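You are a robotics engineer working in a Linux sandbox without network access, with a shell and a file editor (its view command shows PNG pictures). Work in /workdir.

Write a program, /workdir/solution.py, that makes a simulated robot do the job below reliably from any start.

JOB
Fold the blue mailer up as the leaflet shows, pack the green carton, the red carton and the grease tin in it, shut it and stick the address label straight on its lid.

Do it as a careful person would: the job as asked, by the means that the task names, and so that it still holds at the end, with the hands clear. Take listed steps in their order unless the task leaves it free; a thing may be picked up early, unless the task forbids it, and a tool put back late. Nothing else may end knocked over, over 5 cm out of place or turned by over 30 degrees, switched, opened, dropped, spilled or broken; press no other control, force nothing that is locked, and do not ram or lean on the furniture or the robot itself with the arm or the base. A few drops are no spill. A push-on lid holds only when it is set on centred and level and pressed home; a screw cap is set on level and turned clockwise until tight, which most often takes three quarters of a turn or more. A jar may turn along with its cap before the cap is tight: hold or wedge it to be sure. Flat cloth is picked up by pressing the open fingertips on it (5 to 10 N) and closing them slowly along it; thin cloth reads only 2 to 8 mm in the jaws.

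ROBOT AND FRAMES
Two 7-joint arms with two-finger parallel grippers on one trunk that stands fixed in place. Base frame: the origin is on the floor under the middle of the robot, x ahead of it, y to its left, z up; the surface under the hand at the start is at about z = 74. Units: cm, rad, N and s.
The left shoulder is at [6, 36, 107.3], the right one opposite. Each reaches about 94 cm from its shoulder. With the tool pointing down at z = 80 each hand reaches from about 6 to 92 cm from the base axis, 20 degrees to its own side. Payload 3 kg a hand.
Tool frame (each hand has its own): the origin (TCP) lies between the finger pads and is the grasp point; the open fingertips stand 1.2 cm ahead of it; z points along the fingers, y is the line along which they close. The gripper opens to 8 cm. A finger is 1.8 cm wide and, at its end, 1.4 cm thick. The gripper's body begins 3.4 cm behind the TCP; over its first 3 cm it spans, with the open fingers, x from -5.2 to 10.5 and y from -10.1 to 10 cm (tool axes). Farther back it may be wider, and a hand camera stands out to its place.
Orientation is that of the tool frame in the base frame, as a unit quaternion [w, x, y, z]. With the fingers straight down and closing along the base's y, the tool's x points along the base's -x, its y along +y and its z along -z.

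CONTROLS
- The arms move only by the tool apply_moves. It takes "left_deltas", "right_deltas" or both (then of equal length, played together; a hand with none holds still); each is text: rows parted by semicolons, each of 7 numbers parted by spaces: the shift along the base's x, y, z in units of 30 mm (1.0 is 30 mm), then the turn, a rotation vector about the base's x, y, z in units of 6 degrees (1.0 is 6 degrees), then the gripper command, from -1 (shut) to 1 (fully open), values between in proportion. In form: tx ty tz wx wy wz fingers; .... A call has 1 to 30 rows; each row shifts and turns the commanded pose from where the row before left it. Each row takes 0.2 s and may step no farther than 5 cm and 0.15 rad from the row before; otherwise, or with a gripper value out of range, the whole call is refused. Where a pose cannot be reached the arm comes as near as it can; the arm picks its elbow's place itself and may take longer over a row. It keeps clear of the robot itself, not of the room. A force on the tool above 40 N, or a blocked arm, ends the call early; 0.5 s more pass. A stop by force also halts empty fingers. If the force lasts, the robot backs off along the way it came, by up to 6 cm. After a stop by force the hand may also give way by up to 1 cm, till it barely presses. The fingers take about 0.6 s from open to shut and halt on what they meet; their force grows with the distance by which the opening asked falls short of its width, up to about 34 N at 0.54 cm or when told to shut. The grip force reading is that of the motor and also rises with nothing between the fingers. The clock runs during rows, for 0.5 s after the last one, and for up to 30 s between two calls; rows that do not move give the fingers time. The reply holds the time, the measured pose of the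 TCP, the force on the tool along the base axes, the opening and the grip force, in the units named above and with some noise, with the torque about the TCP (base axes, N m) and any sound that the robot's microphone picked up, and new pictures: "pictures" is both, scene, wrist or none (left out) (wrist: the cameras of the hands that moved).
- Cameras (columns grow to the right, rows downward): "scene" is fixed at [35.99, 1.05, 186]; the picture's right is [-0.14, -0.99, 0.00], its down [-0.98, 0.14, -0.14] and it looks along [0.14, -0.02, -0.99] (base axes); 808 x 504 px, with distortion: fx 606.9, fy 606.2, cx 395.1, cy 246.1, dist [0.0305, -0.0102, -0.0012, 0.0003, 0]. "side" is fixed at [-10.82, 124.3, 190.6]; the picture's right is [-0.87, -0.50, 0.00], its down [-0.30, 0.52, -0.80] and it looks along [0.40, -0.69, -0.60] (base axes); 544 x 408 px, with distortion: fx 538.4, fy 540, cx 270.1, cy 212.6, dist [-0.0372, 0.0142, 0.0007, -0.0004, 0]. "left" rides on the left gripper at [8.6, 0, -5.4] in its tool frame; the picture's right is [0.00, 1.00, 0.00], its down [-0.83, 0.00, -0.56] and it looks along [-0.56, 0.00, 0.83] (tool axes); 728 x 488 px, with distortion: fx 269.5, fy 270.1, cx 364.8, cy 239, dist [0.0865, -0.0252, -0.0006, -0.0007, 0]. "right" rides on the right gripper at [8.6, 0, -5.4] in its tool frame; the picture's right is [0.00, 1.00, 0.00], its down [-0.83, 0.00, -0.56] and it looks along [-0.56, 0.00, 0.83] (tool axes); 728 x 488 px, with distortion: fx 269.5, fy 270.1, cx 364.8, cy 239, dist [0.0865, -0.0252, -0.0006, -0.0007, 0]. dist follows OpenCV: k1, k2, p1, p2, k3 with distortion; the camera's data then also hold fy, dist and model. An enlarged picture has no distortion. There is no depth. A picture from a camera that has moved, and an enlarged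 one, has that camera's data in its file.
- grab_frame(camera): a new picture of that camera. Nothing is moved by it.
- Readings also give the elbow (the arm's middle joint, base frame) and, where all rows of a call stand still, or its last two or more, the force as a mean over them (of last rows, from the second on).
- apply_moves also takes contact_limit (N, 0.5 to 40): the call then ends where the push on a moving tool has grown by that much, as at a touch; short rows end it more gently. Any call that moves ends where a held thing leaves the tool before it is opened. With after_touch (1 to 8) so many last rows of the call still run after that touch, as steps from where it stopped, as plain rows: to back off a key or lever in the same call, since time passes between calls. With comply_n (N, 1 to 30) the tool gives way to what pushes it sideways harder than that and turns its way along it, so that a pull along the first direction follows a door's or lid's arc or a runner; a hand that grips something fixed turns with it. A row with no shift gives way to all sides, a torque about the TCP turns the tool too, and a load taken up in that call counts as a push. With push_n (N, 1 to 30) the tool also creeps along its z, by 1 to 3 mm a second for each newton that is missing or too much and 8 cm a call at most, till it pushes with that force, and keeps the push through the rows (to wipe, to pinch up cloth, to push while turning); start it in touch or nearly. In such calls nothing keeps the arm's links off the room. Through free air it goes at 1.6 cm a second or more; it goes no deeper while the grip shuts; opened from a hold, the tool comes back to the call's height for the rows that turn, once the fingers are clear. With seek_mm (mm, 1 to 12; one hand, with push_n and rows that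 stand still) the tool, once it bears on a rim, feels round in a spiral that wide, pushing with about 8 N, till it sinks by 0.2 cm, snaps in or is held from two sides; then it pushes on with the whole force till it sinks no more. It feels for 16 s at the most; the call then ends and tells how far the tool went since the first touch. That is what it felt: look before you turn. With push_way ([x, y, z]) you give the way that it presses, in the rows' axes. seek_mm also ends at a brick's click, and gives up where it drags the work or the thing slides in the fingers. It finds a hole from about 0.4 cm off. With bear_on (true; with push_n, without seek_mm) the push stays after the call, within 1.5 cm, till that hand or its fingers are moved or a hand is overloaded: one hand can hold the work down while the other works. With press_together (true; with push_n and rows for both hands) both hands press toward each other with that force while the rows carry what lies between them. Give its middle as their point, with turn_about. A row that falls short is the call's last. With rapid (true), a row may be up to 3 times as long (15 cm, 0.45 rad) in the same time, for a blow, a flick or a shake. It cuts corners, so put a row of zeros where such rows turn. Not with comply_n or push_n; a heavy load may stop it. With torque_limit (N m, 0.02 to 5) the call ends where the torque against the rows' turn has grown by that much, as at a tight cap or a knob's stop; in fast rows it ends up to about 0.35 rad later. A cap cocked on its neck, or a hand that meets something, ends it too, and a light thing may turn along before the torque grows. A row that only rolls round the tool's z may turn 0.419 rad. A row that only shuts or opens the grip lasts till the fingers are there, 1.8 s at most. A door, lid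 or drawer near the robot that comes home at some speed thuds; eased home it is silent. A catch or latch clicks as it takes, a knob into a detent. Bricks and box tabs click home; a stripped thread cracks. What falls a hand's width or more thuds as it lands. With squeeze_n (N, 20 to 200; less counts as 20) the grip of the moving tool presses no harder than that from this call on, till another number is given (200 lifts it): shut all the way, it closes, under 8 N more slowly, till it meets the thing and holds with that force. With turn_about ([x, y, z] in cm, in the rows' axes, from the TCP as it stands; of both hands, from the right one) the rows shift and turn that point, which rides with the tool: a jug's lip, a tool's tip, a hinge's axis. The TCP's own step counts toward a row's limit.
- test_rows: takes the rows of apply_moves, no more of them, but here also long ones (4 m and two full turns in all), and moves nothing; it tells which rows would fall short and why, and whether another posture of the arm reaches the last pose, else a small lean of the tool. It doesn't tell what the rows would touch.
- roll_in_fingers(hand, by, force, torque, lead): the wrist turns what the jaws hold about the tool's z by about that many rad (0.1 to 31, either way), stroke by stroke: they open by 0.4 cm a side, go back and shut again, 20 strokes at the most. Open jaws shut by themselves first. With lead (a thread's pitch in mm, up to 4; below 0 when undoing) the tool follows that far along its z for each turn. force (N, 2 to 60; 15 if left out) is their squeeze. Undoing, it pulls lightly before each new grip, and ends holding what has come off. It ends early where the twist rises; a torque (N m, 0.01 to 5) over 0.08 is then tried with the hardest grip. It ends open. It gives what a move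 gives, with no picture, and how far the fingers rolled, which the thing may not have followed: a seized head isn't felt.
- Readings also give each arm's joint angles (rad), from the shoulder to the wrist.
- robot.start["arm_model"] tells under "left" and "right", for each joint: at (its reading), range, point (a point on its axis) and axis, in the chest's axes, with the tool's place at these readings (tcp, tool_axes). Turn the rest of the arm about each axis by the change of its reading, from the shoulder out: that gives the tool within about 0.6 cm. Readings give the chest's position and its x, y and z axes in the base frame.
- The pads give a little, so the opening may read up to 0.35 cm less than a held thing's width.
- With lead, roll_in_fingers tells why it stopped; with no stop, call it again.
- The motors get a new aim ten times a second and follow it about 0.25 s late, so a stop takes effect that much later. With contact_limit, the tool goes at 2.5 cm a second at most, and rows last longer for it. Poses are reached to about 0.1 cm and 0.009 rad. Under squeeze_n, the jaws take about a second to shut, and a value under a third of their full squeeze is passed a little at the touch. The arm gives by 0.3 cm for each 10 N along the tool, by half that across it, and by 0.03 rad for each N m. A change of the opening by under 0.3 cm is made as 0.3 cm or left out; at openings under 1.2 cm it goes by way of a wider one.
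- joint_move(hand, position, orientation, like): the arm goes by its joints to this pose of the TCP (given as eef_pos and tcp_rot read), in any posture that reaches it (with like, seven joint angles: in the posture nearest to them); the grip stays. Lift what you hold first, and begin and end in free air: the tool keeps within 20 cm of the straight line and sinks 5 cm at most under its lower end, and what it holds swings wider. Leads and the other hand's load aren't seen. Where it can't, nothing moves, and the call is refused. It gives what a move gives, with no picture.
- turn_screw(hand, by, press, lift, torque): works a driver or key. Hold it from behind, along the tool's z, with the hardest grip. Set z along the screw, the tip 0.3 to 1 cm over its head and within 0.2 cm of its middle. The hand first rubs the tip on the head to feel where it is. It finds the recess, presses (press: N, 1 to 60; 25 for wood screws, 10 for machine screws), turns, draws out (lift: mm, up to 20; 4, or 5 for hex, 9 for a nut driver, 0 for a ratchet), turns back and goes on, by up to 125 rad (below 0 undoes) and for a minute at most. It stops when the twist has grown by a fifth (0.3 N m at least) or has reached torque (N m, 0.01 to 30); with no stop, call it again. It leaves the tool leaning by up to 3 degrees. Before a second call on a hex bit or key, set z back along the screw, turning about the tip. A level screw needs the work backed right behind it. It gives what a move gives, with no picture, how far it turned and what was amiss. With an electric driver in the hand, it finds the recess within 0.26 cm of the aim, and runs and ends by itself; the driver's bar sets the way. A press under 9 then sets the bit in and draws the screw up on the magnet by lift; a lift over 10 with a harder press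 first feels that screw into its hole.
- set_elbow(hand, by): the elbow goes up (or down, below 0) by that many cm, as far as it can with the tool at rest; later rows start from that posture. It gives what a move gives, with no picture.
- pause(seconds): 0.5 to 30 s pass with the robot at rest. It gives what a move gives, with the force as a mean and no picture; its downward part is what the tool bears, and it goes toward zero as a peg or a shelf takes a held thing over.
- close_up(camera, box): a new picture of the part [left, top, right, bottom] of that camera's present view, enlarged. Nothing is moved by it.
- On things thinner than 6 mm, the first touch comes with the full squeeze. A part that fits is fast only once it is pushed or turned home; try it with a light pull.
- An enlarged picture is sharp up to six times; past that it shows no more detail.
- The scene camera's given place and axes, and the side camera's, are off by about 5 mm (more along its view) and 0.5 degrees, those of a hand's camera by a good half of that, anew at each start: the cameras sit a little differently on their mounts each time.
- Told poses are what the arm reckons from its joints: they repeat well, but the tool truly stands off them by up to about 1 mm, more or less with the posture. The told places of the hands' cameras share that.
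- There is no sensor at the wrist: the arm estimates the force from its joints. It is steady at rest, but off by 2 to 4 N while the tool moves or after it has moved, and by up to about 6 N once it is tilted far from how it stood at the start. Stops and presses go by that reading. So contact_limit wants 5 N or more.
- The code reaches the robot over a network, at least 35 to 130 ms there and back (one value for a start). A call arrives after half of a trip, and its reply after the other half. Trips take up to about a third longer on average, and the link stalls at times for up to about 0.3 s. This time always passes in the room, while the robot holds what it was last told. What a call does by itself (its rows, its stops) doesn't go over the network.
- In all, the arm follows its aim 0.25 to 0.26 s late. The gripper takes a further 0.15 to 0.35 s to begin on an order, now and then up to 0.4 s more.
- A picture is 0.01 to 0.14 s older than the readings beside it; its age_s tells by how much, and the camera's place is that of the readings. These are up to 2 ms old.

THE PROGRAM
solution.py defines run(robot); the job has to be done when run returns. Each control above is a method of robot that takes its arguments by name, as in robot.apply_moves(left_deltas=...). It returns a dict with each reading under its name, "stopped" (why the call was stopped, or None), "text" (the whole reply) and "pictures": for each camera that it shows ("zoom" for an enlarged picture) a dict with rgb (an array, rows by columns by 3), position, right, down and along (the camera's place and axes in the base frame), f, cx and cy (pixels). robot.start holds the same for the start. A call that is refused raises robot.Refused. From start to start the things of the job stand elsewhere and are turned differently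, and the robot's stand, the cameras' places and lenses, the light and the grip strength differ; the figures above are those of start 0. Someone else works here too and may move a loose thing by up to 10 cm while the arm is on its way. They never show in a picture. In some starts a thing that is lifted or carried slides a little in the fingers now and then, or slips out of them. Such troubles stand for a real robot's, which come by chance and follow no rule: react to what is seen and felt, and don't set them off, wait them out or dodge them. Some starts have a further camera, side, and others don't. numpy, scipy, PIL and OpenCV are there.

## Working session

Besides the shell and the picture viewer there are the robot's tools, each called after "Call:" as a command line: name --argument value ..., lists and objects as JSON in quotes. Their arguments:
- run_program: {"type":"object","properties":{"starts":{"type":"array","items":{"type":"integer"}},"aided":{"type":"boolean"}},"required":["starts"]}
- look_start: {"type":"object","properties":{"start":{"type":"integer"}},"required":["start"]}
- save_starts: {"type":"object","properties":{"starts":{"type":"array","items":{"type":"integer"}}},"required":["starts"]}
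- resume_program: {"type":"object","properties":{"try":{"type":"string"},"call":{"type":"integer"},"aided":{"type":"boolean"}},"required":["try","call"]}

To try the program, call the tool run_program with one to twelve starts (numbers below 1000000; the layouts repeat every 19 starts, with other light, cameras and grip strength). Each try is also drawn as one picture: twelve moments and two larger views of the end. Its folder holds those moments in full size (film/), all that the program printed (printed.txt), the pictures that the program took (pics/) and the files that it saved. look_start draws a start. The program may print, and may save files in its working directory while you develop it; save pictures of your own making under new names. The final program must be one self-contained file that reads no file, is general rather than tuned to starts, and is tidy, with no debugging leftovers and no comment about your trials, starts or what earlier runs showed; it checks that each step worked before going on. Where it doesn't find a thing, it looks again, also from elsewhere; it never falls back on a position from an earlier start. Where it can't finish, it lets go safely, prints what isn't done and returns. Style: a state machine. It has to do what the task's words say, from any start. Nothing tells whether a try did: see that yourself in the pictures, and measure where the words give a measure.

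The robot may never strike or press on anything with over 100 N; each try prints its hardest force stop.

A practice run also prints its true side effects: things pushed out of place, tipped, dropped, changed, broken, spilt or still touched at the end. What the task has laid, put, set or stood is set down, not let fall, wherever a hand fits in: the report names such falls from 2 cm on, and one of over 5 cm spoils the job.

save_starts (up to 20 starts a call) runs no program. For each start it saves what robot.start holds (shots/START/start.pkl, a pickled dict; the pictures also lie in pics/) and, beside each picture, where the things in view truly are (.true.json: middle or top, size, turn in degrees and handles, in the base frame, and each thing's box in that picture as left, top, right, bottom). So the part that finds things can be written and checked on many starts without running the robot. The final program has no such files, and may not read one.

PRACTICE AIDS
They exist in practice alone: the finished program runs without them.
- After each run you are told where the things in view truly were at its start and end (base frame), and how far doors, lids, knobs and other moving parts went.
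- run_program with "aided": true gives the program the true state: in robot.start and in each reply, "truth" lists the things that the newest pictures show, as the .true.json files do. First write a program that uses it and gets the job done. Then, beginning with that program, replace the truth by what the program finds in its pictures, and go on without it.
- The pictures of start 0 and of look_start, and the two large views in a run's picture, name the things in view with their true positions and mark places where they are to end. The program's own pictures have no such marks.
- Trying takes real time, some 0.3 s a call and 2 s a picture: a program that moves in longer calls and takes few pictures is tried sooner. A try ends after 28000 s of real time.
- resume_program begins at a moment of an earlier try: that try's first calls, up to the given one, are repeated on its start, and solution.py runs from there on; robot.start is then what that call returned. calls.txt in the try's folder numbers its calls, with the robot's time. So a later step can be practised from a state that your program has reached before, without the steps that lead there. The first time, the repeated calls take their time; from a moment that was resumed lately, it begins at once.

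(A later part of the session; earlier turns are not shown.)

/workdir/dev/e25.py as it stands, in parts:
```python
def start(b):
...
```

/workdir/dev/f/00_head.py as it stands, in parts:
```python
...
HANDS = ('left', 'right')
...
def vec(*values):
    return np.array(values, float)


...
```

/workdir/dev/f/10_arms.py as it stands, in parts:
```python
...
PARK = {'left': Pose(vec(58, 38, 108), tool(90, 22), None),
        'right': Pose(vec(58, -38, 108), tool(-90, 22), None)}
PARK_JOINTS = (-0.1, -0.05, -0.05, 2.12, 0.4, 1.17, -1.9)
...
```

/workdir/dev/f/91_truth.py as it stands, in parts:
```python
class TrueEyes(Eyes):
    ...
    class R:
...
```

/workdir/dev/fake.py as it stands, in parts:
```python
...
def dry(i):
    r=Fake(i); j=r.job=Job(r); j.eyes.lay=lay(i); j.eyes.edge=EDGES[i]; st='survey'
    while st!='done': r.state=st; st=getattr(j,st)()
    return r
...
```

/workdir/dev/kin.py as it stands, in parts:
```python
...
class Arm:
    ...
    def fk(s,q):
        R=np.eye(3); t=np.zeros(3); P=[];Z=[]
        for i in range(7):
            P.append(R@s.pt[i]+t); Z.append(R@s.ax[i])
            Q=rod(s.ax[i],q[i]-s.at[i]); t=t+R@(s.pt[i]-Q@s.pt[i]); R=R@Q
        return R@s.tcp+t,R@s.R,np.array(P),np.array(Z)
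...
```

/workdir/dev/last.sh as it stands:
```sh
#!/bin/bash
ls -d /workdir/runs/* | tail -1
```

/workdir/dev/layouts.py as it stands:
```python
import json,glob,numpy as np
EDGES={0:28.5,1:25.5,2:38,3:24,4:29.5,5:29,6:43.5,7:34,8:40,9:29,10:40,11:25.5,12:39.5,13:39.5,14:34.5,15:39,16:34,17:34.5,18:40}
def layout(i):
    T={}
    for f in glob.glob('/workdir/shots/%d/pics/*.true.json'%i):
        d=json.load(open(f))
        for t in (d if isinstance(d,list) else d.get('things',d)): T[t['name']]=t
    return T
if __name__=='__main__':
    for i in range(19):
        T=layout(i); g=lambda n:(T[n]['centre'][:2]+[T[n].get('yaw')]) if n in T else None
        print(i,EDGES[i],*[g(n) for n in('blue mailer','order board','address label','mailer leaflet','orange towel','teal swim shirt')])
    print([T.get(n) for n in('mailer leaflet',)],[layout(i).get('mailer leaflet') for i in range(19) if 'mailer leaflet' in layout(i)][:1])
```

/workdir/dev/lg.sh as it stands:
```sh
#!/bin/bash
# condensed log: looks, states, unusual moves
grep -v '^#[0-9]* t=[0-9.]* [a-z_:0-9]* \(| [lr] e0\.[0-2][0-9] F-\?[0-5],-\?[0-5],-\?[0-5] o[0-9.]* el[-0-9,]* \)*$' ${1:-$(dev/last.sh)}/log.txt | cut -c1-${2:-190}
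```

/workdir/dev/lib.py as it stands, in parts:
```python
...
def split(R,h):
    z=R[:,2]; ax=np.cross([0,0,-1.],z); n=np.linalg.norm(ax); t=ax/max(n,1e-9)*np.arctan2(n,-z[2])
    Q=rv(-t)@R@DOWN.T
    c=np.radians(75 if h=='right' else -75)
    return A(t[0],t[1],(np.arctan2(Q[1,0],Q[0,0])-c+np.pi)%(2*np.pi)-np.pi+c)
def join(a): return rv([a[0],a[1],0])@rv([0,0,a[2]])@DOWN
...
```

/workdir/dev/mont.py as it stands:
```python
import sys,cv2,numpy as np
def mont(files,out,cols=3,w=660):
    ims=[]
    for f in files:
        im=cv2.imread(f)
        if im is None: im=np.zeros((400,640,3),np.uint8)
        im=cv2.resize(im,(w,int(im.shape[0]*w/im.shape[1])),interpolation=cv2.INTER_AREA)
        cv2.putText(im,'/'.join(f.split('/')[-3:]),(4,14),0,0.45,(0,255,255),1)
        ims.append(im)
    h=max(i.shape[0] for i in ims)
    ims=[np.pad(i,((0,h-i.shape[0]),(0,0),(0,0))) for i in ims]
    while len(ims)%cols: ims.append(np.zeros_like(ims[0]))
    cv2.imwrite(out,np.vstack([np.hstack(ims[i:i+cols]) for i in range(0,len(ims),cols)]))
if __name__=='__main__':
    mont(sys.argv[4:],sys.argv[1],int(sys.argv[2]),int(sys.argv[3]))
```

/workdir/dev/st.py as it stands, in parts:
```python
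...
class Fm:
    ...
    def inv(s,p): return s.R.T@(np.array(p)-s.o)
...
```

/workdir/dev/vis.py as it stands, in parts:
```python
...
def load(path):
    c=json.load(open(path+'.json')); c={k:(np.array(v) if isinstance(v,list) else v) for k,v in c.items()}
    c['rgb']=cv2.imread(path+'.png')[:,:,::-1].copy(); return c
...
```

```bash
cd /workdir; dev/lg.sh runs/092_start25 170 | grep -v "LOOK" | head -120; cat dev/fake.py dev/k1.py
```

```text
== survey
layout 6 [56.34, 16.51, -111.03]
== overhang
== overhang
== front_wall
#24 t=37 front_wall:714 | l e0.68 F-5,2,18 o8.01 el31,28 
#25 t=44 front_wall:715 | r e0.06 F-6,2,-2 o0.00 el18,-14 
#26 t=48 front_wall:715 | r e0.75 F-2,-1,13 o0.00 el20,-12 
== square_up
== square_up
== back_wall
#53 t=108 back_wall:737 | r e0.74 F-5,-2,17 o3.00 el32,-22 
#62 t=146 back_wall:747 | l e0.53 F-5,4,14 o8.01 el26,27 
#63 t=148 back_wall:747 | l e0.81 F-7,4,22 o8.01 el26,27 
== side_wall
#93 t=228 raise_side:809 | l e0.25 F0,7,0 o0.00 el28,27 
#104 t=258 lock_side:830 | l e0.17 F-3,-1,6 o0.90 el23,16 
#105 t=261 lock_side:833 | l e0.25 F1,-1,4 o1.26 el21,12  heard: click, click
   straighten left [ 1.47 -0.8  -1.39  2.12 -0.43  1.18 -1.28] [-0.09 -0.05 -0.07  2.12  0.41  1.17 -1.9 ]
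== side_wall
#142 t=342 lock_side:828 | r e0.31 F2,-1,3 o0.90 el31,-20 
#144 t=348 lock_side:833 | r e0.48 F1,1,5 o1.26 el36,-26  heard: click, click
   straighten right [-1.49  1.41  1.9   2.06 -0.96  1.55 -0.92] [-0.31 -0.05  0.15  2.12  0.41  1.18 -1.91]
== centre
== centre
== pack
      GOOD green carton [83.4, 45.8, 75.6] -93.0 0
      GOOD green carton [83.4, 45.8, 75.6] -93.0 0
      GOOD green carton [83.4, 45.8, 75.6] -93.0 0
== pack
      GOOD red carton [75.6, 46.2, 75.6] -93.0 0
      GOOD red carton [75.6, 46.2, 75.6] -93.0 0
      GOOD red carton [75.6, 46.2, 75.6] -93.0 0
== pack
      GOOD grease tin [68.0, 46.6, 75.6] -93.0 0
      GOOD grease tin [68.0, 46.6, 75.6] -93.0 0
      GOOD grease tin [68.0, 46.6, 75.6] -93.0 0
   straighten left [ 1.64 -1.38 -1.26  2.06 -0.93  1.51 -0.94] [-0.08 -0.05 -0.08  2.12  0.41  1.17 -1.91]
== wing
== wing
== crease_tuck
== shut
#286 t=584 shut:933 | l e0.37 F1,0,2 o4.54 el19,19 stopped in row 12 (left hand): the held thing left the tool; the commanded pose is now the meas
#298 t=593 shut:941 | l e0.39 F-2,1,9 o6.50 el22,20 
== take_label
== stick_label
      HELD (array([ 2.  , -1.37, 13.6 ]), -89.0, 39)
#322 t=640 stick_label:999 | l e0.42 F-5,4,13 o2.41 el31,20 
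#340 t=670 press_lid:969 | l e0.70 F-4,4,17 o8.01 el21,18 
END [56.72, 0.37, -89.86] Rt=82 Lo=90 Lt=84 Li=96 LF=90 LB=90 Lw=94 (array([ 1.97, -0.72,  7.  ]), np.float64(0.8601046964101613), 2)
"""kinematic dry run"""
import sys,os,pickle,itertools,json
sys.path.insert(0,'/workdir/dev')
for f in ('00_head','10_arms','20_card','40_bench','50_moves','60_job'): exec(open('/workdir/dev/f/%s.py'%f).read())
from layouts import layout,EDGES
np.set_printoptions(precision=1,suppress=True,linewidth=200)
BOARD={5:(None),6:(75.4,46.2,-93)}
def lay(i):
    T=layout(i)
    def c(n): return T[n]['centre'][:2]+[T[n]['yaw']]
    if 'order board' in T: b=c('order board')
    elif 'red carton' in T: b=c('red carton')
    else:
        b=BOARD[i]
    l=c('address label'); L=Frame(*l); f=L.to_base((0,4.3,0))
    return T,Frame(*c('blue mailer')),Frame(*b),L,Frame(f[0],f[1],l[2])
class Fake:
    Refused=KeyError
    def __init__(s,i):
        s.start=pickle.load(open('/workdir/shots/%d/start.pkl'%i,'rb')); s.s={k:v for k,v in s.start.items() if k!='pictures'}; s.rec=[]; s.n=0; s.t=0
        s.P={h:(vec(*s.s[h+'_eef_pos']),DOWN.copy(),8) for h in HANDS}
    def reply(s):
        for h,(p,R,g) in s.P.items():
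            x,y,z,w=Rotation.from_matrix(R).as_quat()
            s.s.update({h+'_eef_pos':p,h+'_tcp_rot':[w,x,y,z],h+'_opening':4.82 if abs(g-4.3)<.01 else g,h+'_joint angles':PARK_JOINTS})
        s.s['text']='heard: click'; s.s['stopped']=None; return dict(s.s)
    def apply_moves(s,**k):
        s.n+=1; rows={h:[np.array(r.split(),float) for r in k[h+'_deltas'].split(';')] for h in HANDS if h+'_deltas' in k}
        f=sys._getframe(); names=[]
        while f:
            if f.f_code.co_name not in('go','move','call','apply_moves','<module>','dry'): names.append('%s:%d'%(f.f_code.co_name,f.f_lineno))
            f=f.f_back
        for i in range(len(next(iter(rows.values())))):
            for h in rows:
                r=rows[h][i]; p,R,g=s.P[h]; assert np.linalg.norm(r[:3])*3<5 and np.radians(np.linalg.norm(r[3:6])*6)<.15,(r,names)
                s.P[h]=(p+3*r[:3],rot(r[3:6]*6)@R,(r[6]+1)*4)
            s.t+=.2; s.rec.append((s.n,'<'.join(names),tuple(rows),dict(s.P),s.job.mailer,dict(s.job.folds),s.state,s.job.side))
        s.t+=.6
        return s.reply()
    def pause(s,seconds): s.t+=seconds; return s.reply()
class Eyes:
    def __init__(s,arms): s.arms=arms
    def survey(s):
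        T,M,B,L,F=s.lay; s.arms.park(); return M,Bench(s.edge,Block(B,6,12.5),Block(F,6,5.9))
    def find_mailer(s,m,f,free): return m,f
    def find_good(s,name,*a):
        B=s.lay[2]; sg=1 if 'green carton' not in s.lay[0] else np.sign(B.from_base(s.lay[0]['green carton']['centre'])[1])
        return Thing(B.to_base((0,sg*7.7*{'g':1,'r':0}[name[0]] if name!='grease tin' else -sg*7.7,2.4)),B.yaw if name!='grease tin' else 0)
    def find_label(s): return s.lay[3]
    def find_held_label(s,f): pass
def dry(i):
    r=Fake(i); j=r.job=Job(r); j.eyes.lay=lay(i); j.eyes.edge=EDGES[i]; st='survey'
    while st!='done': r.state=st; st=getattr(j,st)()
    return r
BOX={'body':((-2.2,2.2),(-10.2,10.2),(-11,-3.4)),'block':((-5.3,-2.2),(-1.5,1.5),(-9.2,-4.6)),'cam':((7.4,11.1),(-2.2,2.2),(-9.5,-6.3)),'cam2':((8.5,9.8),(-2.2,2.2),(-6.3,-5.2)),'brk':((2,8),(-1,1),(-11.5,-9.5)),'link7':((-4.3,4.3),(-4.3,4.3),(-26,-11))}
_BX={}
def boxes(g):
    g=round(g,1)
    if g not in _BX:
        B=dict(BOX)
        for s in (1,-1):
            B['fin%d'%s]=((-.87,.87),tuple(sorted((s*g/2,s*(g/2+1.45)))),(-.67,1.28))
            B['fla%d'%s]=((-1,1),tuple(sorted((s*g/2,s*(g/2+2.1)))),(-1.6,-.67))
            B['flb%d'%s]=((-1,1),tuple(sorted((s*g/2,s*(g/2+2.8)))),(-3.4,-1.6))
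        a=np.array(list(B.values()),np.float32); P=[]
        for b in a:
            G=np.stack(np.meshgrid(*[np.linspace(u,v,max(2,int((v-u)/1.5)+1)) for u,v in b],indexing='ij'),-1); m=np.ones(G.shape[:3],bool); m[1:-1,1:-1,1:-1]=False; P.append(G[m])
        _BX[g]=list(B),a.mean(2),(a[...,1]-a[...,0])/2,np.vstack(P)
    return _BX[g]
def sdf(w,P):
    N,c,h,_=boxes(w[2]); q=((P-w[0])@w[1]).astype(np.float32); d=np.abs(q[:,None]-c)-h
    return np.sqrt((np.maximum(d,0)**2).sum(-1))+np.minimum(d.max(-1),0),N
def hcloud(w): return boxes(w[2])[3]@w[1].T+w[0]
_PP={}
def panel_pts(n,s=1.0):
    if n not in _PP:
        poly=PANELS[n].outline; out=[]
        for a,c in zip(poly,np.roll(poly,-1,0)):
            k=max(1,int(np.linalg.norm(c-a)/.6)); out+=[a+(c-a)*i/k for i in range(k)]
        lo,hi=poly.min(0),poly.max(0)
        out+=[(x,y) for x in np.arange(lo[0],hi[0],s) for y in np.arange(lo[1],hi[1],s) if cv2.pointPolygonTest(poly.astype(np.float32),(float(x),float(y)),False)>0]
        _PP[n]=np.c_[np.array(out),np.full(len(out),.15)]
    return _PP[n]
def ccloud(folds):
    P=[];L=[]
    for n in PANELS:
        R,t=placement(n,folds); q=panel_pts(n)@R.T+t; P.append(q); L+=[n]*len(q)
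    return np.vstack(P),np.array(L)
exec(open('/workdir/dev/fake.py').read())
r=dry(0); print('time',r.t,'calls',r.n)
for n,grp in itertools.groupby(r.rec,lambda x:x[0]):
    grp=list(grp); M=grp[0][4]
    if M is None: continue
    P,L=ccloud(grp[0][5]); P=M.facing(1).to_base(P); best={}
    for g in grp:
        for h in g[2]:
            D,N=sdf(g[3][h],P)
            for j,nm in enumerate(N):
                i=D[:,j].argmin(); k=(h[0],'fin' if nm[0]=='f' else nm,L[i])
                if D[i,j]-.15<1.2: best[k]=min(best.get(k,9),D[i,j]-.15)
        d=sdf(g[3]['left'],hcloud(g[3]['right']))[0].min()
        if d<2.5: best['hands',]=min(best.get(('hands',),9),d)
    if best: print(grp[0][1][:48],' '.join('%s %.1f'%('/'.join(k).replace('right ','R').replace('left ','L'),v) for k,v in best.items())[:150])
```

```bash
cd /workdir; ls runs/092_start27/film | tail -3; python3 dev/mont.py v/m1.png 3 620 $(ls runs/092_start27/pics/*.png | tail -3) $(ls runs/092_start22/pics/*.png | tail -3); grep -B4 -A2 "carry:669 | l e1.24" runs/092_start23/log.txt | cut -c1-200; python3 - <<'EOF'
import pickle,numpy as np
np.set_printoptions(precision=2,suppress=True)
S=pickle.load(open('/workdir/shots/0/start.pkl','rb'))
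m=S['arm_model']['left']
for k,v in m.items(): print(k,np.array(v))
EOF
```

```text
09_91s.png
10_104s.png
11_107s.png
#156 t=361 approach:644 | l e0.07 F0,1,0 o3.96 el18,29 
      LOOK look:635<approach:645<take_front_wall:652<bring_to:674<centre:843 [59.42, 10.01, -90.02] d=0.02 F=90 B=89 tuck=1 Lo=90 Lt=92 Li=87 LF=90 LB=90
#160 t=365 take_front_wall:653 | l e0.07 F-1,0,0 o0.26 el23,25 
#161 t=366 carry:668 | l e0.09 F0,0,-2 o0.26 el23,26 
#162 t=369 carry:669 | l e1.24 F-5,3,24 o0.26 el22,22 
#163 t=371 leave_front_wall:658 | l e1.22 F0,0,0 o3.46 el22,22 
FAILED centre Trouble('a hand did not get to its aim') 
at [-0.01 -0.37  0.07  2.68  0.03  0.83  0.04]
range [[-2.86  2.86]
 [-1.73  1.73]
 [-2.86  2.86]
 [ 0.1   3.04]
 [-2.86  2.86]
 [-0.58  3.12]
 [-3.65  2.08]]
point [[ 6.   36.    0.  ]
 [ 6.   36.    0.  ]
 [-5.44 35.94 29.46]
 [ 2.23 35.39 32.44]
 [36.13 33.84 12.66]
 [36.13 33.84 12.66]
 [44.92 33.52  1.96]]
axis [[ 0.    0.   -1.  ]
 [-0.01  1.    0.  ]
 [ 0.36  0.   -0.93]
 [ 0.06  1.    0.03]
 [-0.74  0.03  0.67]
 [ 0.04  1.   -0.  ]
 [ 0.    0.    1.  ]]
slides [False False False False False False False]
tcp [44.92 33.51 -8.04]
tool_axes [[-1. -0.  0.]
 [-0.  1. -0.]
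 [-0. -0. -1.]]
```

View /workdir/v/m1.png

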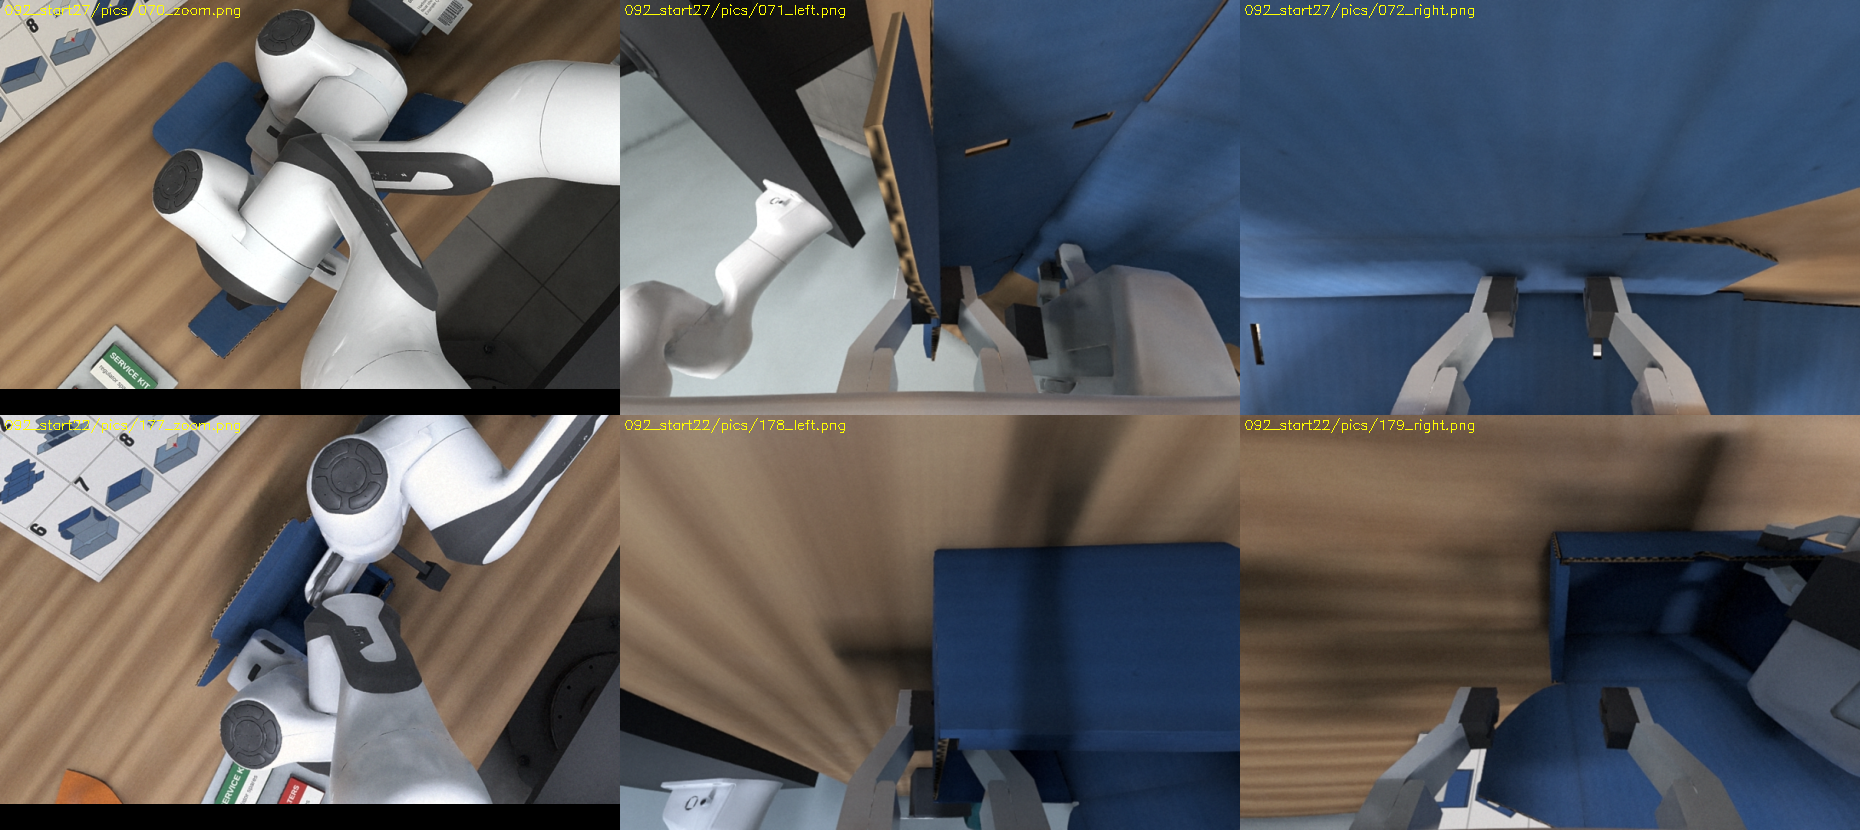

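```bash
cd /workdir; cat > dev/k5.py <<'EOF'
exec(open('/workdir/dev/fake.py').read()); Rot=Rotation
exec(open('/workdir/dev/kin.py').read())
def track(A,q,p,R,W=None,pull=0,qn=None):
    W=np.ones(7) if W is None else W
    for k in range(6):
        a,Q,P,Z=A.fk(q); e=np.r_[(p-a)/100,Rot.from_matrix(R@Q.T).as_rotvec()*.3]
        J=np.vstack([np.cross(Z,a-P).T/100,Z.T*.3]); JW=J*W
        Ji=JW.T@np.linalg.inv(JW@J.T+1e-5*np.eye(6)); d=Ji@e
        if k==0 and pull: d=d+(np.eye(7)-Ji@J)@(qn-q)*pull
        q=np.clip(q+d*min(1,.3/max(1e-9,np.abs(d).max())),A.rg[:,0]+.02,A.rg[:,1]-.02)
        if k and np.abs(e).max()<3e-4: break
    return q
if __name__=='__main__':
    r=dry(2); S=r.start; A={h:Arm(h,S) for h in HANDS}
    for pull in (0,.01):
        q={h:np.array(S[h+'_joint angles']) for h in HANDS}; out=[]
        for n,grp in itertools.groupby(r.rec,lambda x:x[0]):
            grp=list(grp)
            for g in grp:
                for h in g[2]: q[h]=track(A[h],q[h],*g[3][h][:2],pull=pull,qn=np.array(PARK_JOINTS)*[1,1,1,1,1,1,1])
            out.append('%s %s'%(grp[0][1].split('<')[0].split(':')[0],' '.join('%s%d,%d'%(h[0],*A[h].fk(q[h])[2][3][:2]) for h in grp[0][2])))
        print(pull,' | '.join(out[:62]))
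EOF
python3 dev/k5.py; echo; grep '^#' runs/092_start21/log.txt | grep -v pause | head -64 | sed -E 's/#[0-9]+ t=[0-9]+ ([a-z_]+):?[0-9]*/\1/; s/\| ([lr]) e[^ ]* F[^ ]* o[^ ]* el/\1/g' | cut -c1-50 | tr '\n' '|'
```

```text
0 park l12,37 r12,-37 | approach l26,27 r23,-30 | overhang l30,25 r29,-29 | overhang l24,27 r22,-30 | park l12,37 r12,-37 | approach l27,24 r-1,-25 | front_wall l31,22 | front_wall r9,-16 | front_wall r13,-12 | front_wall r6,-25 | front_wall l27,24 r4,-32 | park l12,37 r12,-37 | approach l18,27 | take_front_wall l24,24 | carry l22,25 | carry l25,23 | leave_front_wall l25,23 | leave_front_wall l19,27 | park l12,37 r12,-37 | approach l18,28 | take_front_wall l25,26 | back_wall r29,-30 | back_wall r33,-28 | back_wall l35,28 | back_wall l27,28 | back_wall r24,-32 | back_wall l25,26 | back_wall r33,-27 | leave_front_wall l25,26 | leave_front_wall l17,29 | back_wall l28,29 | back_wall l28,29 | back_wall r11,-31 | back_wall r24,-30 | back_wall l19,31 r16,-34 | park l12,36 r12,-37 | approach r14,-30 | take_front_wall r22,-27 | carry r21,-28 | carry r25,-29 | fold_ears l35,27 | fold_ears l19,11 | fold_ears l19,20 | fold_ears l22,15 | fold_ears l17,22 | raise_side l20,28 r20,-31 | raise_side l26,23 | raise_side l25,22 r25,-29 | raise_side l21,18 | raise_side l21,19 | raise_side l22,16 | leave_front_wall r25,-29 | leave_front_wall r8,-35 | raise_side r26,-32 | lock_side l21,12 | lock_side l21,12 | lock_side l21,12 | lock_side l22,13 | lock_side l20,9 | lock_side l20,10 | lock_side l14,27 | side_wall r23,-32
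0.01 park l12,37 r12,-37 | approach l26,27 r23,-30 | overhang l30,24 r29,-28 | overhang l24,26 r21,-29 | park l12,37 r12,-37 | approach l26,23 r0,-26 | front_wall l30,21 | front_wall r9,-16 | front_wall r14,-12 | front_wall r5,-23 | front_wall l26,24 r4,-30 | park l12,37 r12,-36 | approach l17,27 | take_front_wall l23,23 | carry l21,24 | carry l24,22 | leave_front_wall l24,22 | leave_front_wall l18,26 | park l12,37 r12,-36 | approach l17,27 | take_front_wall l24,25 | back_wall r30,-32 | back_wall r34,-30 | back_wall l35,26 | back_wall l26,26 | back_wall r24,-33 | back_wall l24,24 | back_wall r33,-27 | leave_front_wall l24,24 | leave_front_wall l16,28 | back_wall l27,27 | back_wall l27,27 | back_wall r11,-31 | back_wall r24,-30 | back_wall l19,30 r16,-34 | park l12,37 r12,-37 | approach r14,-31 | take_front_wall r23,-28 | carry r21,-28 | carry r25,-30 | fold_ears l34,25 | fold_ears l19,10 | fold_ears l18,19 | fold_ears l22,14 | fold_ears l17,21 | raise_side l20,29 r20,-32 | raise_side l26,24 | raise_side l26,24 r25,-30 | raise_side l22,20 | raise_side l22,20 | raise_side l23,18 | leave_front_wall r25,-30 | leave_front_wall r8,-35 | raise_side r26,-33 | lock_side l23,13 | lock_side l23,14 | lock_side l23,14 | lock_side l23,15 | lock_side l22,11 | lock_side l22,11 | lock_side l14,28 | side_wall r23,-33

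survey l12,37 r12,-37 |survey l22,31 r20,-33 |survey l12,37 r12,-37 |approach l26,27 r23,-29 |overhang l30,25 r28,-27 |overhang l24,27 r21,-30 |stand_back l12,37 r12,-37 |approach l27,24 r0,-26 |front_wall l30,22 |front_wall r9,-16 |front_wall r13,-12 |front_wall r7,-26 |front_wall l27,24 r5,-33 |stand_back l12,37 r12,-37 |approach l18,27 |take_front_wall l23,23 |carry l22,25 |carry l25,23 |leave_front_wall l25,23 |leave_front_wall l18,27 |stand_back l12,37 r12,-37 |approach l17,28 |take_front_wall l25,26 |back_wall r29,-29 |back_wall r33,-28 |back_wall l35,27 |back_wall l26,28 |back_wall r24,-32 |back_wall l25,26 |back_wall r33,-27 |leave_front_wall l25,25 |leave_front_wall l17,28 |back_wall l28,28 |back_wall l28,28 |back_wall r11,-31 |back_wall r24,-30 |back_wall l19,31 r16,-34 |stand_back l12,37 r12,-37 |approach r14,-31 |take_front_wall r22,-28 |carry r21,-28 |carry r25,-29 |fold_ears l35,26 |fold_ears l22,15 |fold_ears l21,24 |fold_ears l26,21 |fold_ears l20,27 |raise_side l20,33 r20,-31 |raise_side l28,30 |raise_side l28,29 r25,-29 |raise_side l24,23 |raise_side l24,24 |raise_side l28,24 |leave_front_wall r25,-29 |leave_front_wall r8,-35 |raise_side r26,-31 |lock_side l28,19 |lock_side l27,20 |lock_side l28,20 |lock_side l28,21 |lock_side l28,21 |lock_side l28,22 |lock_side l29,22  heard: click, click|lock_side l26,17 |
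```

```bash
cd /workdir; cat > dev/k6.py <<'EOF'
"""reach / joint margins / arm-arm clearance over all layouts"""
_n=__name__; __name__='x'; exec(open('/workdir/dev/k5.py').read()); __name__=_n
def spheres(A,q,g):
    t,R,P,Z=A.fk(q); W=P[4]; f=W-P[3]; z5=Z[4]*np.sign(Z[4]@f); off=t-R[:,2]*20.7-W
    side=np.cross(off,-R[:,2]); side/=np.linalg.norm(side)
    S=[(W+side*k,5.3) for k in (-1,3,7)]+[(W-z5*k+side*7.5,3.3) for k in (7,12,17)]+[(W-z5*k,5.8) for k in (24,30,36)]+[(P[3],7)]
    S+=[(t-R[:,2]*k,4.6) for k in (13,17,21,24.5)]+[(t+R@vec(0,y,-7.3),3.0) for y in (-7.5,-4,0,4,7.5)]+[(t+R@vec(9.2,0,-7.5),2.5)]
    return np.array([s[0] for s in S]),np.array([s[1] for s in S])
def swivel(A,q,p,R,y):
    for k in range(200):
        a,Q,P,Z=A.fk(q); J=np.vstack([np.cross(Z,a-P).T/100,Z.T*.3]); n=np.linalg.svd(J)[2][-1]
        d=(A.fk(q+n*.01)[2][3][1]-P[3][1])/.01; e=y-P[3][1]
        if abs(e)<.2: break
        q=track(A,q+n*np.clip(e/d,-.05,.05),p,R)
    return q
def sim(i,ey=37,r=None):
    r=r or dry(i); S=r.start; A={h:Arm(h,S) for h in HANDS}; sg=dict(left=1,right=-1)
    QP={h:swivel(A[h],track(A[h],np.array(PARK_JOINTS),PARK[h].p,PARK[h].R),PARK[h].p,PARK[h].R,ey*sg[h]) for h in HANDS}
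    q={h:np.array(S[h+'_joint angles']) for h in HANDS}; out={}
    def note(k,name,v):
        d=out.setdefault(k,{}); d[name]=min(d.get(name,99),v)
    for g in r.rec:
        name='<'.join(g[1].split('<')[:1])+'@'+g[6]+(g[7]>0 and g[6]=='side_wall')*'2'
        for h in g[2]:
            p,R,_=g[3][h]; q[h]=track(A[h],q[h],p,R)
            if np.linalg.norm(p-PARK[h].p)<.05: q[h]=QP[h]
            m=np.minimum(q[h]-A[h].rg[:,0],A[h].rg[:,1]-q[h])
            note('near',name,A[h].rg[3,1]-q[h][3]); note('far',name,q[h][3]-.47); m[3]=9; note('j%d'%(m.argmin()+1),name,m.min())
            note('elbow',name,A[h].fk(q[h])[2][3][1]*sg[h]); note('miss',name,-np.linalg.norm(A[h].fk(q[h])[0]-p))
        (a,ra),(b,rb)=[spheres(A[h],q[h],g[3][h][2]) for h in HANDS]
        note('arms',name,(np.linalg.norm(a[:,None]-b,axis=-1)-ra[:,None]-rb).min())
    return out,QP
LIM=dict(near=.2,far=.35,arms=4,elbow=12,miss=-.3,**{'j%d'%k:.15 for k in range(1,8)})
if __name__=='__main__':
    for i in map(int,sys.argv[2:]):
        out,QP=sim(i,float(sys.argv[1])); print('L%d'%i,'; '.join('%s: '%k+' '.join('%s %.2f'%x for x in d.items() if x[1]<LIM[k]) for k,d in out.items() if min(d.values())<LIM[k]))
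    print(QP['left'].round(2).tolist(),QP['right'].round(2).tolist())
EOF
time python3 dev/k6.py 37 1 3 5 6 7 8
```

```text
L1 near: approach:41@front_wall 0.02 front_wall:112@front_wall 0.02 front_wall:114@front_wall 0.02 front_wall:115@front_wall 0.02 park:113@front_wall 0.06 approach:41@side_wall 0.03 pick:269@pack 0.02 pick:271@pack 0.02 pick:272@pack 0.02 pack:251@pack 0.04 take_label:375@take_label 0.10; elbow: front_wall:112@front_wall 11.76 lock_side:230@side_wall 9.84 lock_side:232@side_wall 9.84 lock_side:233@side_wall 10.86 fold_ears:184@side_wall2 11.13 lock_side:222@side_wall2 11.21 lock_side:224@side_wall2 11.24 lock_side:225@side_wall2 11.63 lock_side:227@side_wall2 11.90 lock_side:230@side_wall2 9.05 lock_side:232@side_wall2 9.05 lock_side:233@side_wall2 9.98; miss: approach:41@front_wall -7.08 front_wall:114@front_wall -0.46 front_wall:115@front_wall -10.76 pick:269@pack -3.68 pick:271@pack -3.18 pick:272@pack -3.53 take_label:375@take_label -2.31; arms: front_wall:112@front_wall 3.67 front_wall:114@front_wall 3.88 back_wall:138@back_wall 2.39 fold_ears:184@side_wall 3.63 lock_side:222@side_wall2 1.77 lock_side:224@side_wall2 1.83 lock_side:225@side_wall2 3.19 lock_side:227@side_wall2 3.54 lock_side:230@side_wall2 2.58 lock_side:232@side_wall2 2.59 lock_side:233@side_wall2 2.67 wing:293@wing 1.20 wing:297@wing 1.47 crease_tuck:306@crease_tuck 3.30 crease_tuck:308@crease_tuck 0.91 crease_tuck:310@crease_tuck 0.91 crease_tuck:311@crease_tuck 2.19 stick_label:399@stick_label 3.61; j5: take_label:375@take_label 0.02 take_label:379@take_label 0.02 take_label:381@take_label 0.07 take_label:382@take_label 0.09
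L3 near: approach:41@front_wall 0.11 front_wall:115@front_wall 0.11 park:113@front_wall 0.13 approach:41@square_up 0.08 take_front_wall:50@square_up 0.09 carry:65@square_up 0.10 carry:66@square_up 0.17 leave_front_wall:57@back_wall 0.19 back_wall:144@back_wall 0.19 approach:41@side_wall 0.10 pick:269@pack 0.02 pick:271@pack 0.02 pick:272@pack 0.02 pack:251@pack 0.02; elbow: front_wall:112@front_wall 11.31 front_wall:114@front_wall 11.96 lock_side:230@side_wall 11.24 lock_side:232@side_wall 11.24 fold_ears:184@side_wall2 8.95 fold_ears:187@side_wall2 9.97 lock_side:222@side_wall2 9.40 lock_side:224@side_wall2 9.42 lock_side:225@side_wall2 9.77 lock_side:227@side_wall2 10.00 lock_side:230@side_wall2 7.81 lock_side:232@side_wall2 7.81 lock_side:233@side_wall2 8.52; miss: pick:269@pack -2.93 pick:271@pack -2.36 pick:272@pack -2.48 pack:251@pack -0.52; arms: front_wall:112@front_wall 2.24 front_wall:114@front_wall 2.48 back_wall:138@back_wall 2.36 fold_ears:184@side_wall 3.60 fold_ears:184@side_wall2 3.87 lock_side:222@side_wall2 1.74 lock_side:224@side_wall2 1.81 lock_side:225@side_wall2 3.13 lock_side:227@side_wall2 3.52 lock_side:230@side_wall2 0.12 lock_side:232@side_wall2 0.13 lock_side:233@side_wall2 1.21 wing:293@wing 1.18 wing:297@wing 1.45 crease_tuck:306@crease_tuck 3.23 crease_tuck:308@crease_tuck 0.81 crease_tuck:310@crease_tuck 0.81 crease_tuck:311@crease_tuck 2.09 stick_label:399@stick_label 3.63
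L5 near: approach:41@front_wall 0.18 approach:41@square_up 0.11 take_front_wall:50@square_up 0.12 carry:65@square_up 0.14; elbow: front_wall:112@front_wall 9.32 front_wall:114@front_wall 9.83 fold_ears:184@side_wall2 8.99 fold_ears:187@side_wall2 9.93 lock_side:222@side_wall2 10.10 lock_side:224@side_wall2 10.11 lock_side:225@side_wall2 10.41 lock_side:227@side_wall2 10.62 lock_side:230@side_wall2 8.73 lock_side:232@side_wall2 8.73 lock_side:233@side_wall2 9.29; arms: front_wall:112@front_wall 2.17 front_wall:114@front_wall 2.41 back_wall:138@back_wall 2.36 fold_ears:184@side_wall 3.73 lock_side:222@side_wall2 1.75 lock_side:224@side_wall2 1.81 lock_side:225@side_wall2 3.17 lock_side:227@side_wall2 3.53 lock_side:230@side_wall2 0.78 lock_side:232@side_wall2 0.79 lock_side:233@side_wall2 1.89 wing:293@wing 1.21 wing:297@wing 1.48 crease_tuck:306@crease_tuck 3.28 crease_tuck:308@crease_tuck 0.86 crease_tuck:310@crease_tuck 0.86 crease_tuck:311@crease_tuck 2.13 stick_label:397@stick_label 3.93 stick_label:399@stick_label 3.53
L6 far: back_wall:141@back_wall -0.35 back_wall:145@back_wall -0.35 back_wall:148@back_wall -0.35 back_wall:150@back_wall -0.35 park:113@back_wall -0.35; j2: back_wall:141@back_wall 0.02 back_wall:145@back_wall 0.02 back_wall:148@back_wall 0.02 back_wall:150@back_wall 0.02 park:113@back_wall 0.02; elbow: fold_ears:184@side_wall2 8.49 fold_ears:187@side_wall2 9.36 fold_ears:190@side_wall2 11.70 lock_side:222@side_wall2 9.65 lock_side:224@side_wall2 9.66 lock_side:225@side_wall2 9.94 lock_side:227@side_wall2 10.13 lock_side:230@side_wall2 8.46 lock_side:232@side_wall2 8.46 lock_side:233@side_wall2 8.94; miss: back_wall:141@back_wall -23.19 back_wall:145@back_wall -26.25 back_wall:148@back_wall -29.37 back_wall:150@back_wall -27.96 park:113@back_wall -19.25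; arms: approach:41@front_wall 3.98 front_wall:111@front_wall 1.18 front_wall:112@front_wall -1.85 front_wall:114@front_wall -1.33 front_wall:115@front_wall 3.75 back_wall:138@back_wall 2.35 back_wall:145@back_wall 1.18 back_wall:148@back_wall 1.59 fold_ears:184@side_wall 2.22 fold_ears:187@side_wall 3.69 fold_ears:184@side_wall2 3.50 lock_side:222@side_wall2 1.74 lock_side:224@side_wall2 1.80 lock_side:225@side_wall2 3.16 lock_side:227@side_wall2 3.51 lock_side:230@side_wall2 0.15 lock_side:232@side_wall2 0.15 lock_side:233@side_wall2 1.29 wing:293@wing 1.18 wing:297@wing 1.45 crease_tuck:306@crease_tuck 3.27 crease_tuck:308@crease_tuck 0.84 crease_tuck:310@crease_tuck 0.84 crease_tuck:311@crease_tuck 2.11 stick_label:397@stick_label 3.47 stick_label:398@stick_label 3.59 stick_label:399@stick_label 3.43; j7: approach:41@front_wall 0.07 front_wall:112@front_wall 0.02 front_wall:114@front_wall 0.02
L7 near: approach:41@front_wall 0.14 front_wall:114@front_wall 0.17 front_wall:115@front_wall 0.02 park:113@front_wall 0.08; far: back_wall:141@back_wall 0.01; elbow: front_wall:112@front_wall 10.48 front_wall:114@front_wall 10.98 fold_ears:184@side_wall2 9.12 fold_ears:187@side_wall2 9.96 lock_side:222@side_wall2 10.63 lock_side:224@side_wall2 10.64 lock_side:225@side_wall2 10.88 lock_side:227@side_wall2 11.05 lock_side:230@side_wall2 9.61 lock_side:232@side_wall2 9.61 lock_side:233@side_wall2 9.97; miss: front_wall:115@front_wall -1.29 back_wall:141@back_wall -1.37 take_label:375@take_label -7.29; arms: back_wall:138@back_wall 2.37 fold_ears:184@side_wall 2.89 lock_side:222@side_wall2 1.76 lock_side:224@side_wall2 1.82 lock_side:225@side_wall2 3.18 lock_side:227@side_wall2 3.54 lock_side:230@side_wall2 0.84 lock_side:232@side_wall2 0.84 lock_side:233@side_wall2 1.97 wing:293@wing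 1.17 wing:297@wing 1.44 crease_tuck:306@crease_tuck 3.25 crease_tuck:308@crease_tuck 0.84 crease_tuck:310@crease_tuck 0.84 crease_tuck:311@crease_tuck 2.11 stick_label:397@stick_label 3.52 stick_label:398@stick_label 3.64 stick_label:399@stick_label 3.51; j5: take_label:375@take_label 0.02 take_label:379@take_label 0.02 take_label:381@take_label 0.05 take_label:382@take_label 0.06
L8 far: back_wall:141@back_wall 0.05; j6: approach:41@stick_label 0.02 stick_label:399@stick_label 0.02 park:113@stick_label 0.02; elbow: front_wall:112@front_wall 9.79 front_wall:114@front_wall 10.19 fold_ears:184@side_wall2 10.06 fold_ears:187@side_wall2 11.18 lock_side:222@side_wall2 10.71 lock_side:224@side_wall2 10.74 lock_side:225@side_wall2 11.10 lock_side:227@side_wall2 11.34 lock_side:230@side_wall2 8.90 lock_side:232@side_wall2 8.91 lock_side:233@side_wall2 9.68 approach:41@stick_label 8.40 stick_label:393@stick_label 7.94 stick_label:395@stick_label 7.47 stick_label:397@stick_label 7.49 stick_label:398@stick_label 7.57 stick_label:399@stick_label 8.03; miss: approach:41@stick_label -1.88 stick_label:399@stick_label -13.33 park:113@stick_label -20.22; arms: front_wall:112@front_wall 2.25 front_wall:114@front_wall 2.49 back_wall:138@back_wall 2.36 fold_ears:184@side_wall 3.85 lock_side:222@side_wall2 1.74 lock_side:224@side_wall2 1.81 lock_side:225@side_wall2 3.16 lock_side:227@side_wall2 3.52 lock_side:230@side_wall2 1.10 lock_side:232@side_wall2 1.11 lock_side:233@side_wall2 2.14 wing:293@wing 1.18 wing:297@wing 1.45 crease_tuck:306@crease_tuck 3.23 crease_tuck:308@crease_tuck 0.81 crease_tuck:310@crease_tuck 0.81 crease_tuck:311@crease_tuck 2.09 stick_label:399@stick_label -1.74 park:113@stick_label 3.85
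[-0.1, -0.05, -0.05, 2.12, 0.41, 1.17, -1.91] [-0.1, -0.05, -0.05, 2.12, 0.41, 1.17, -1.91]
real	0m21.728s
user	0m21.658s
sys	0m0.220s
```

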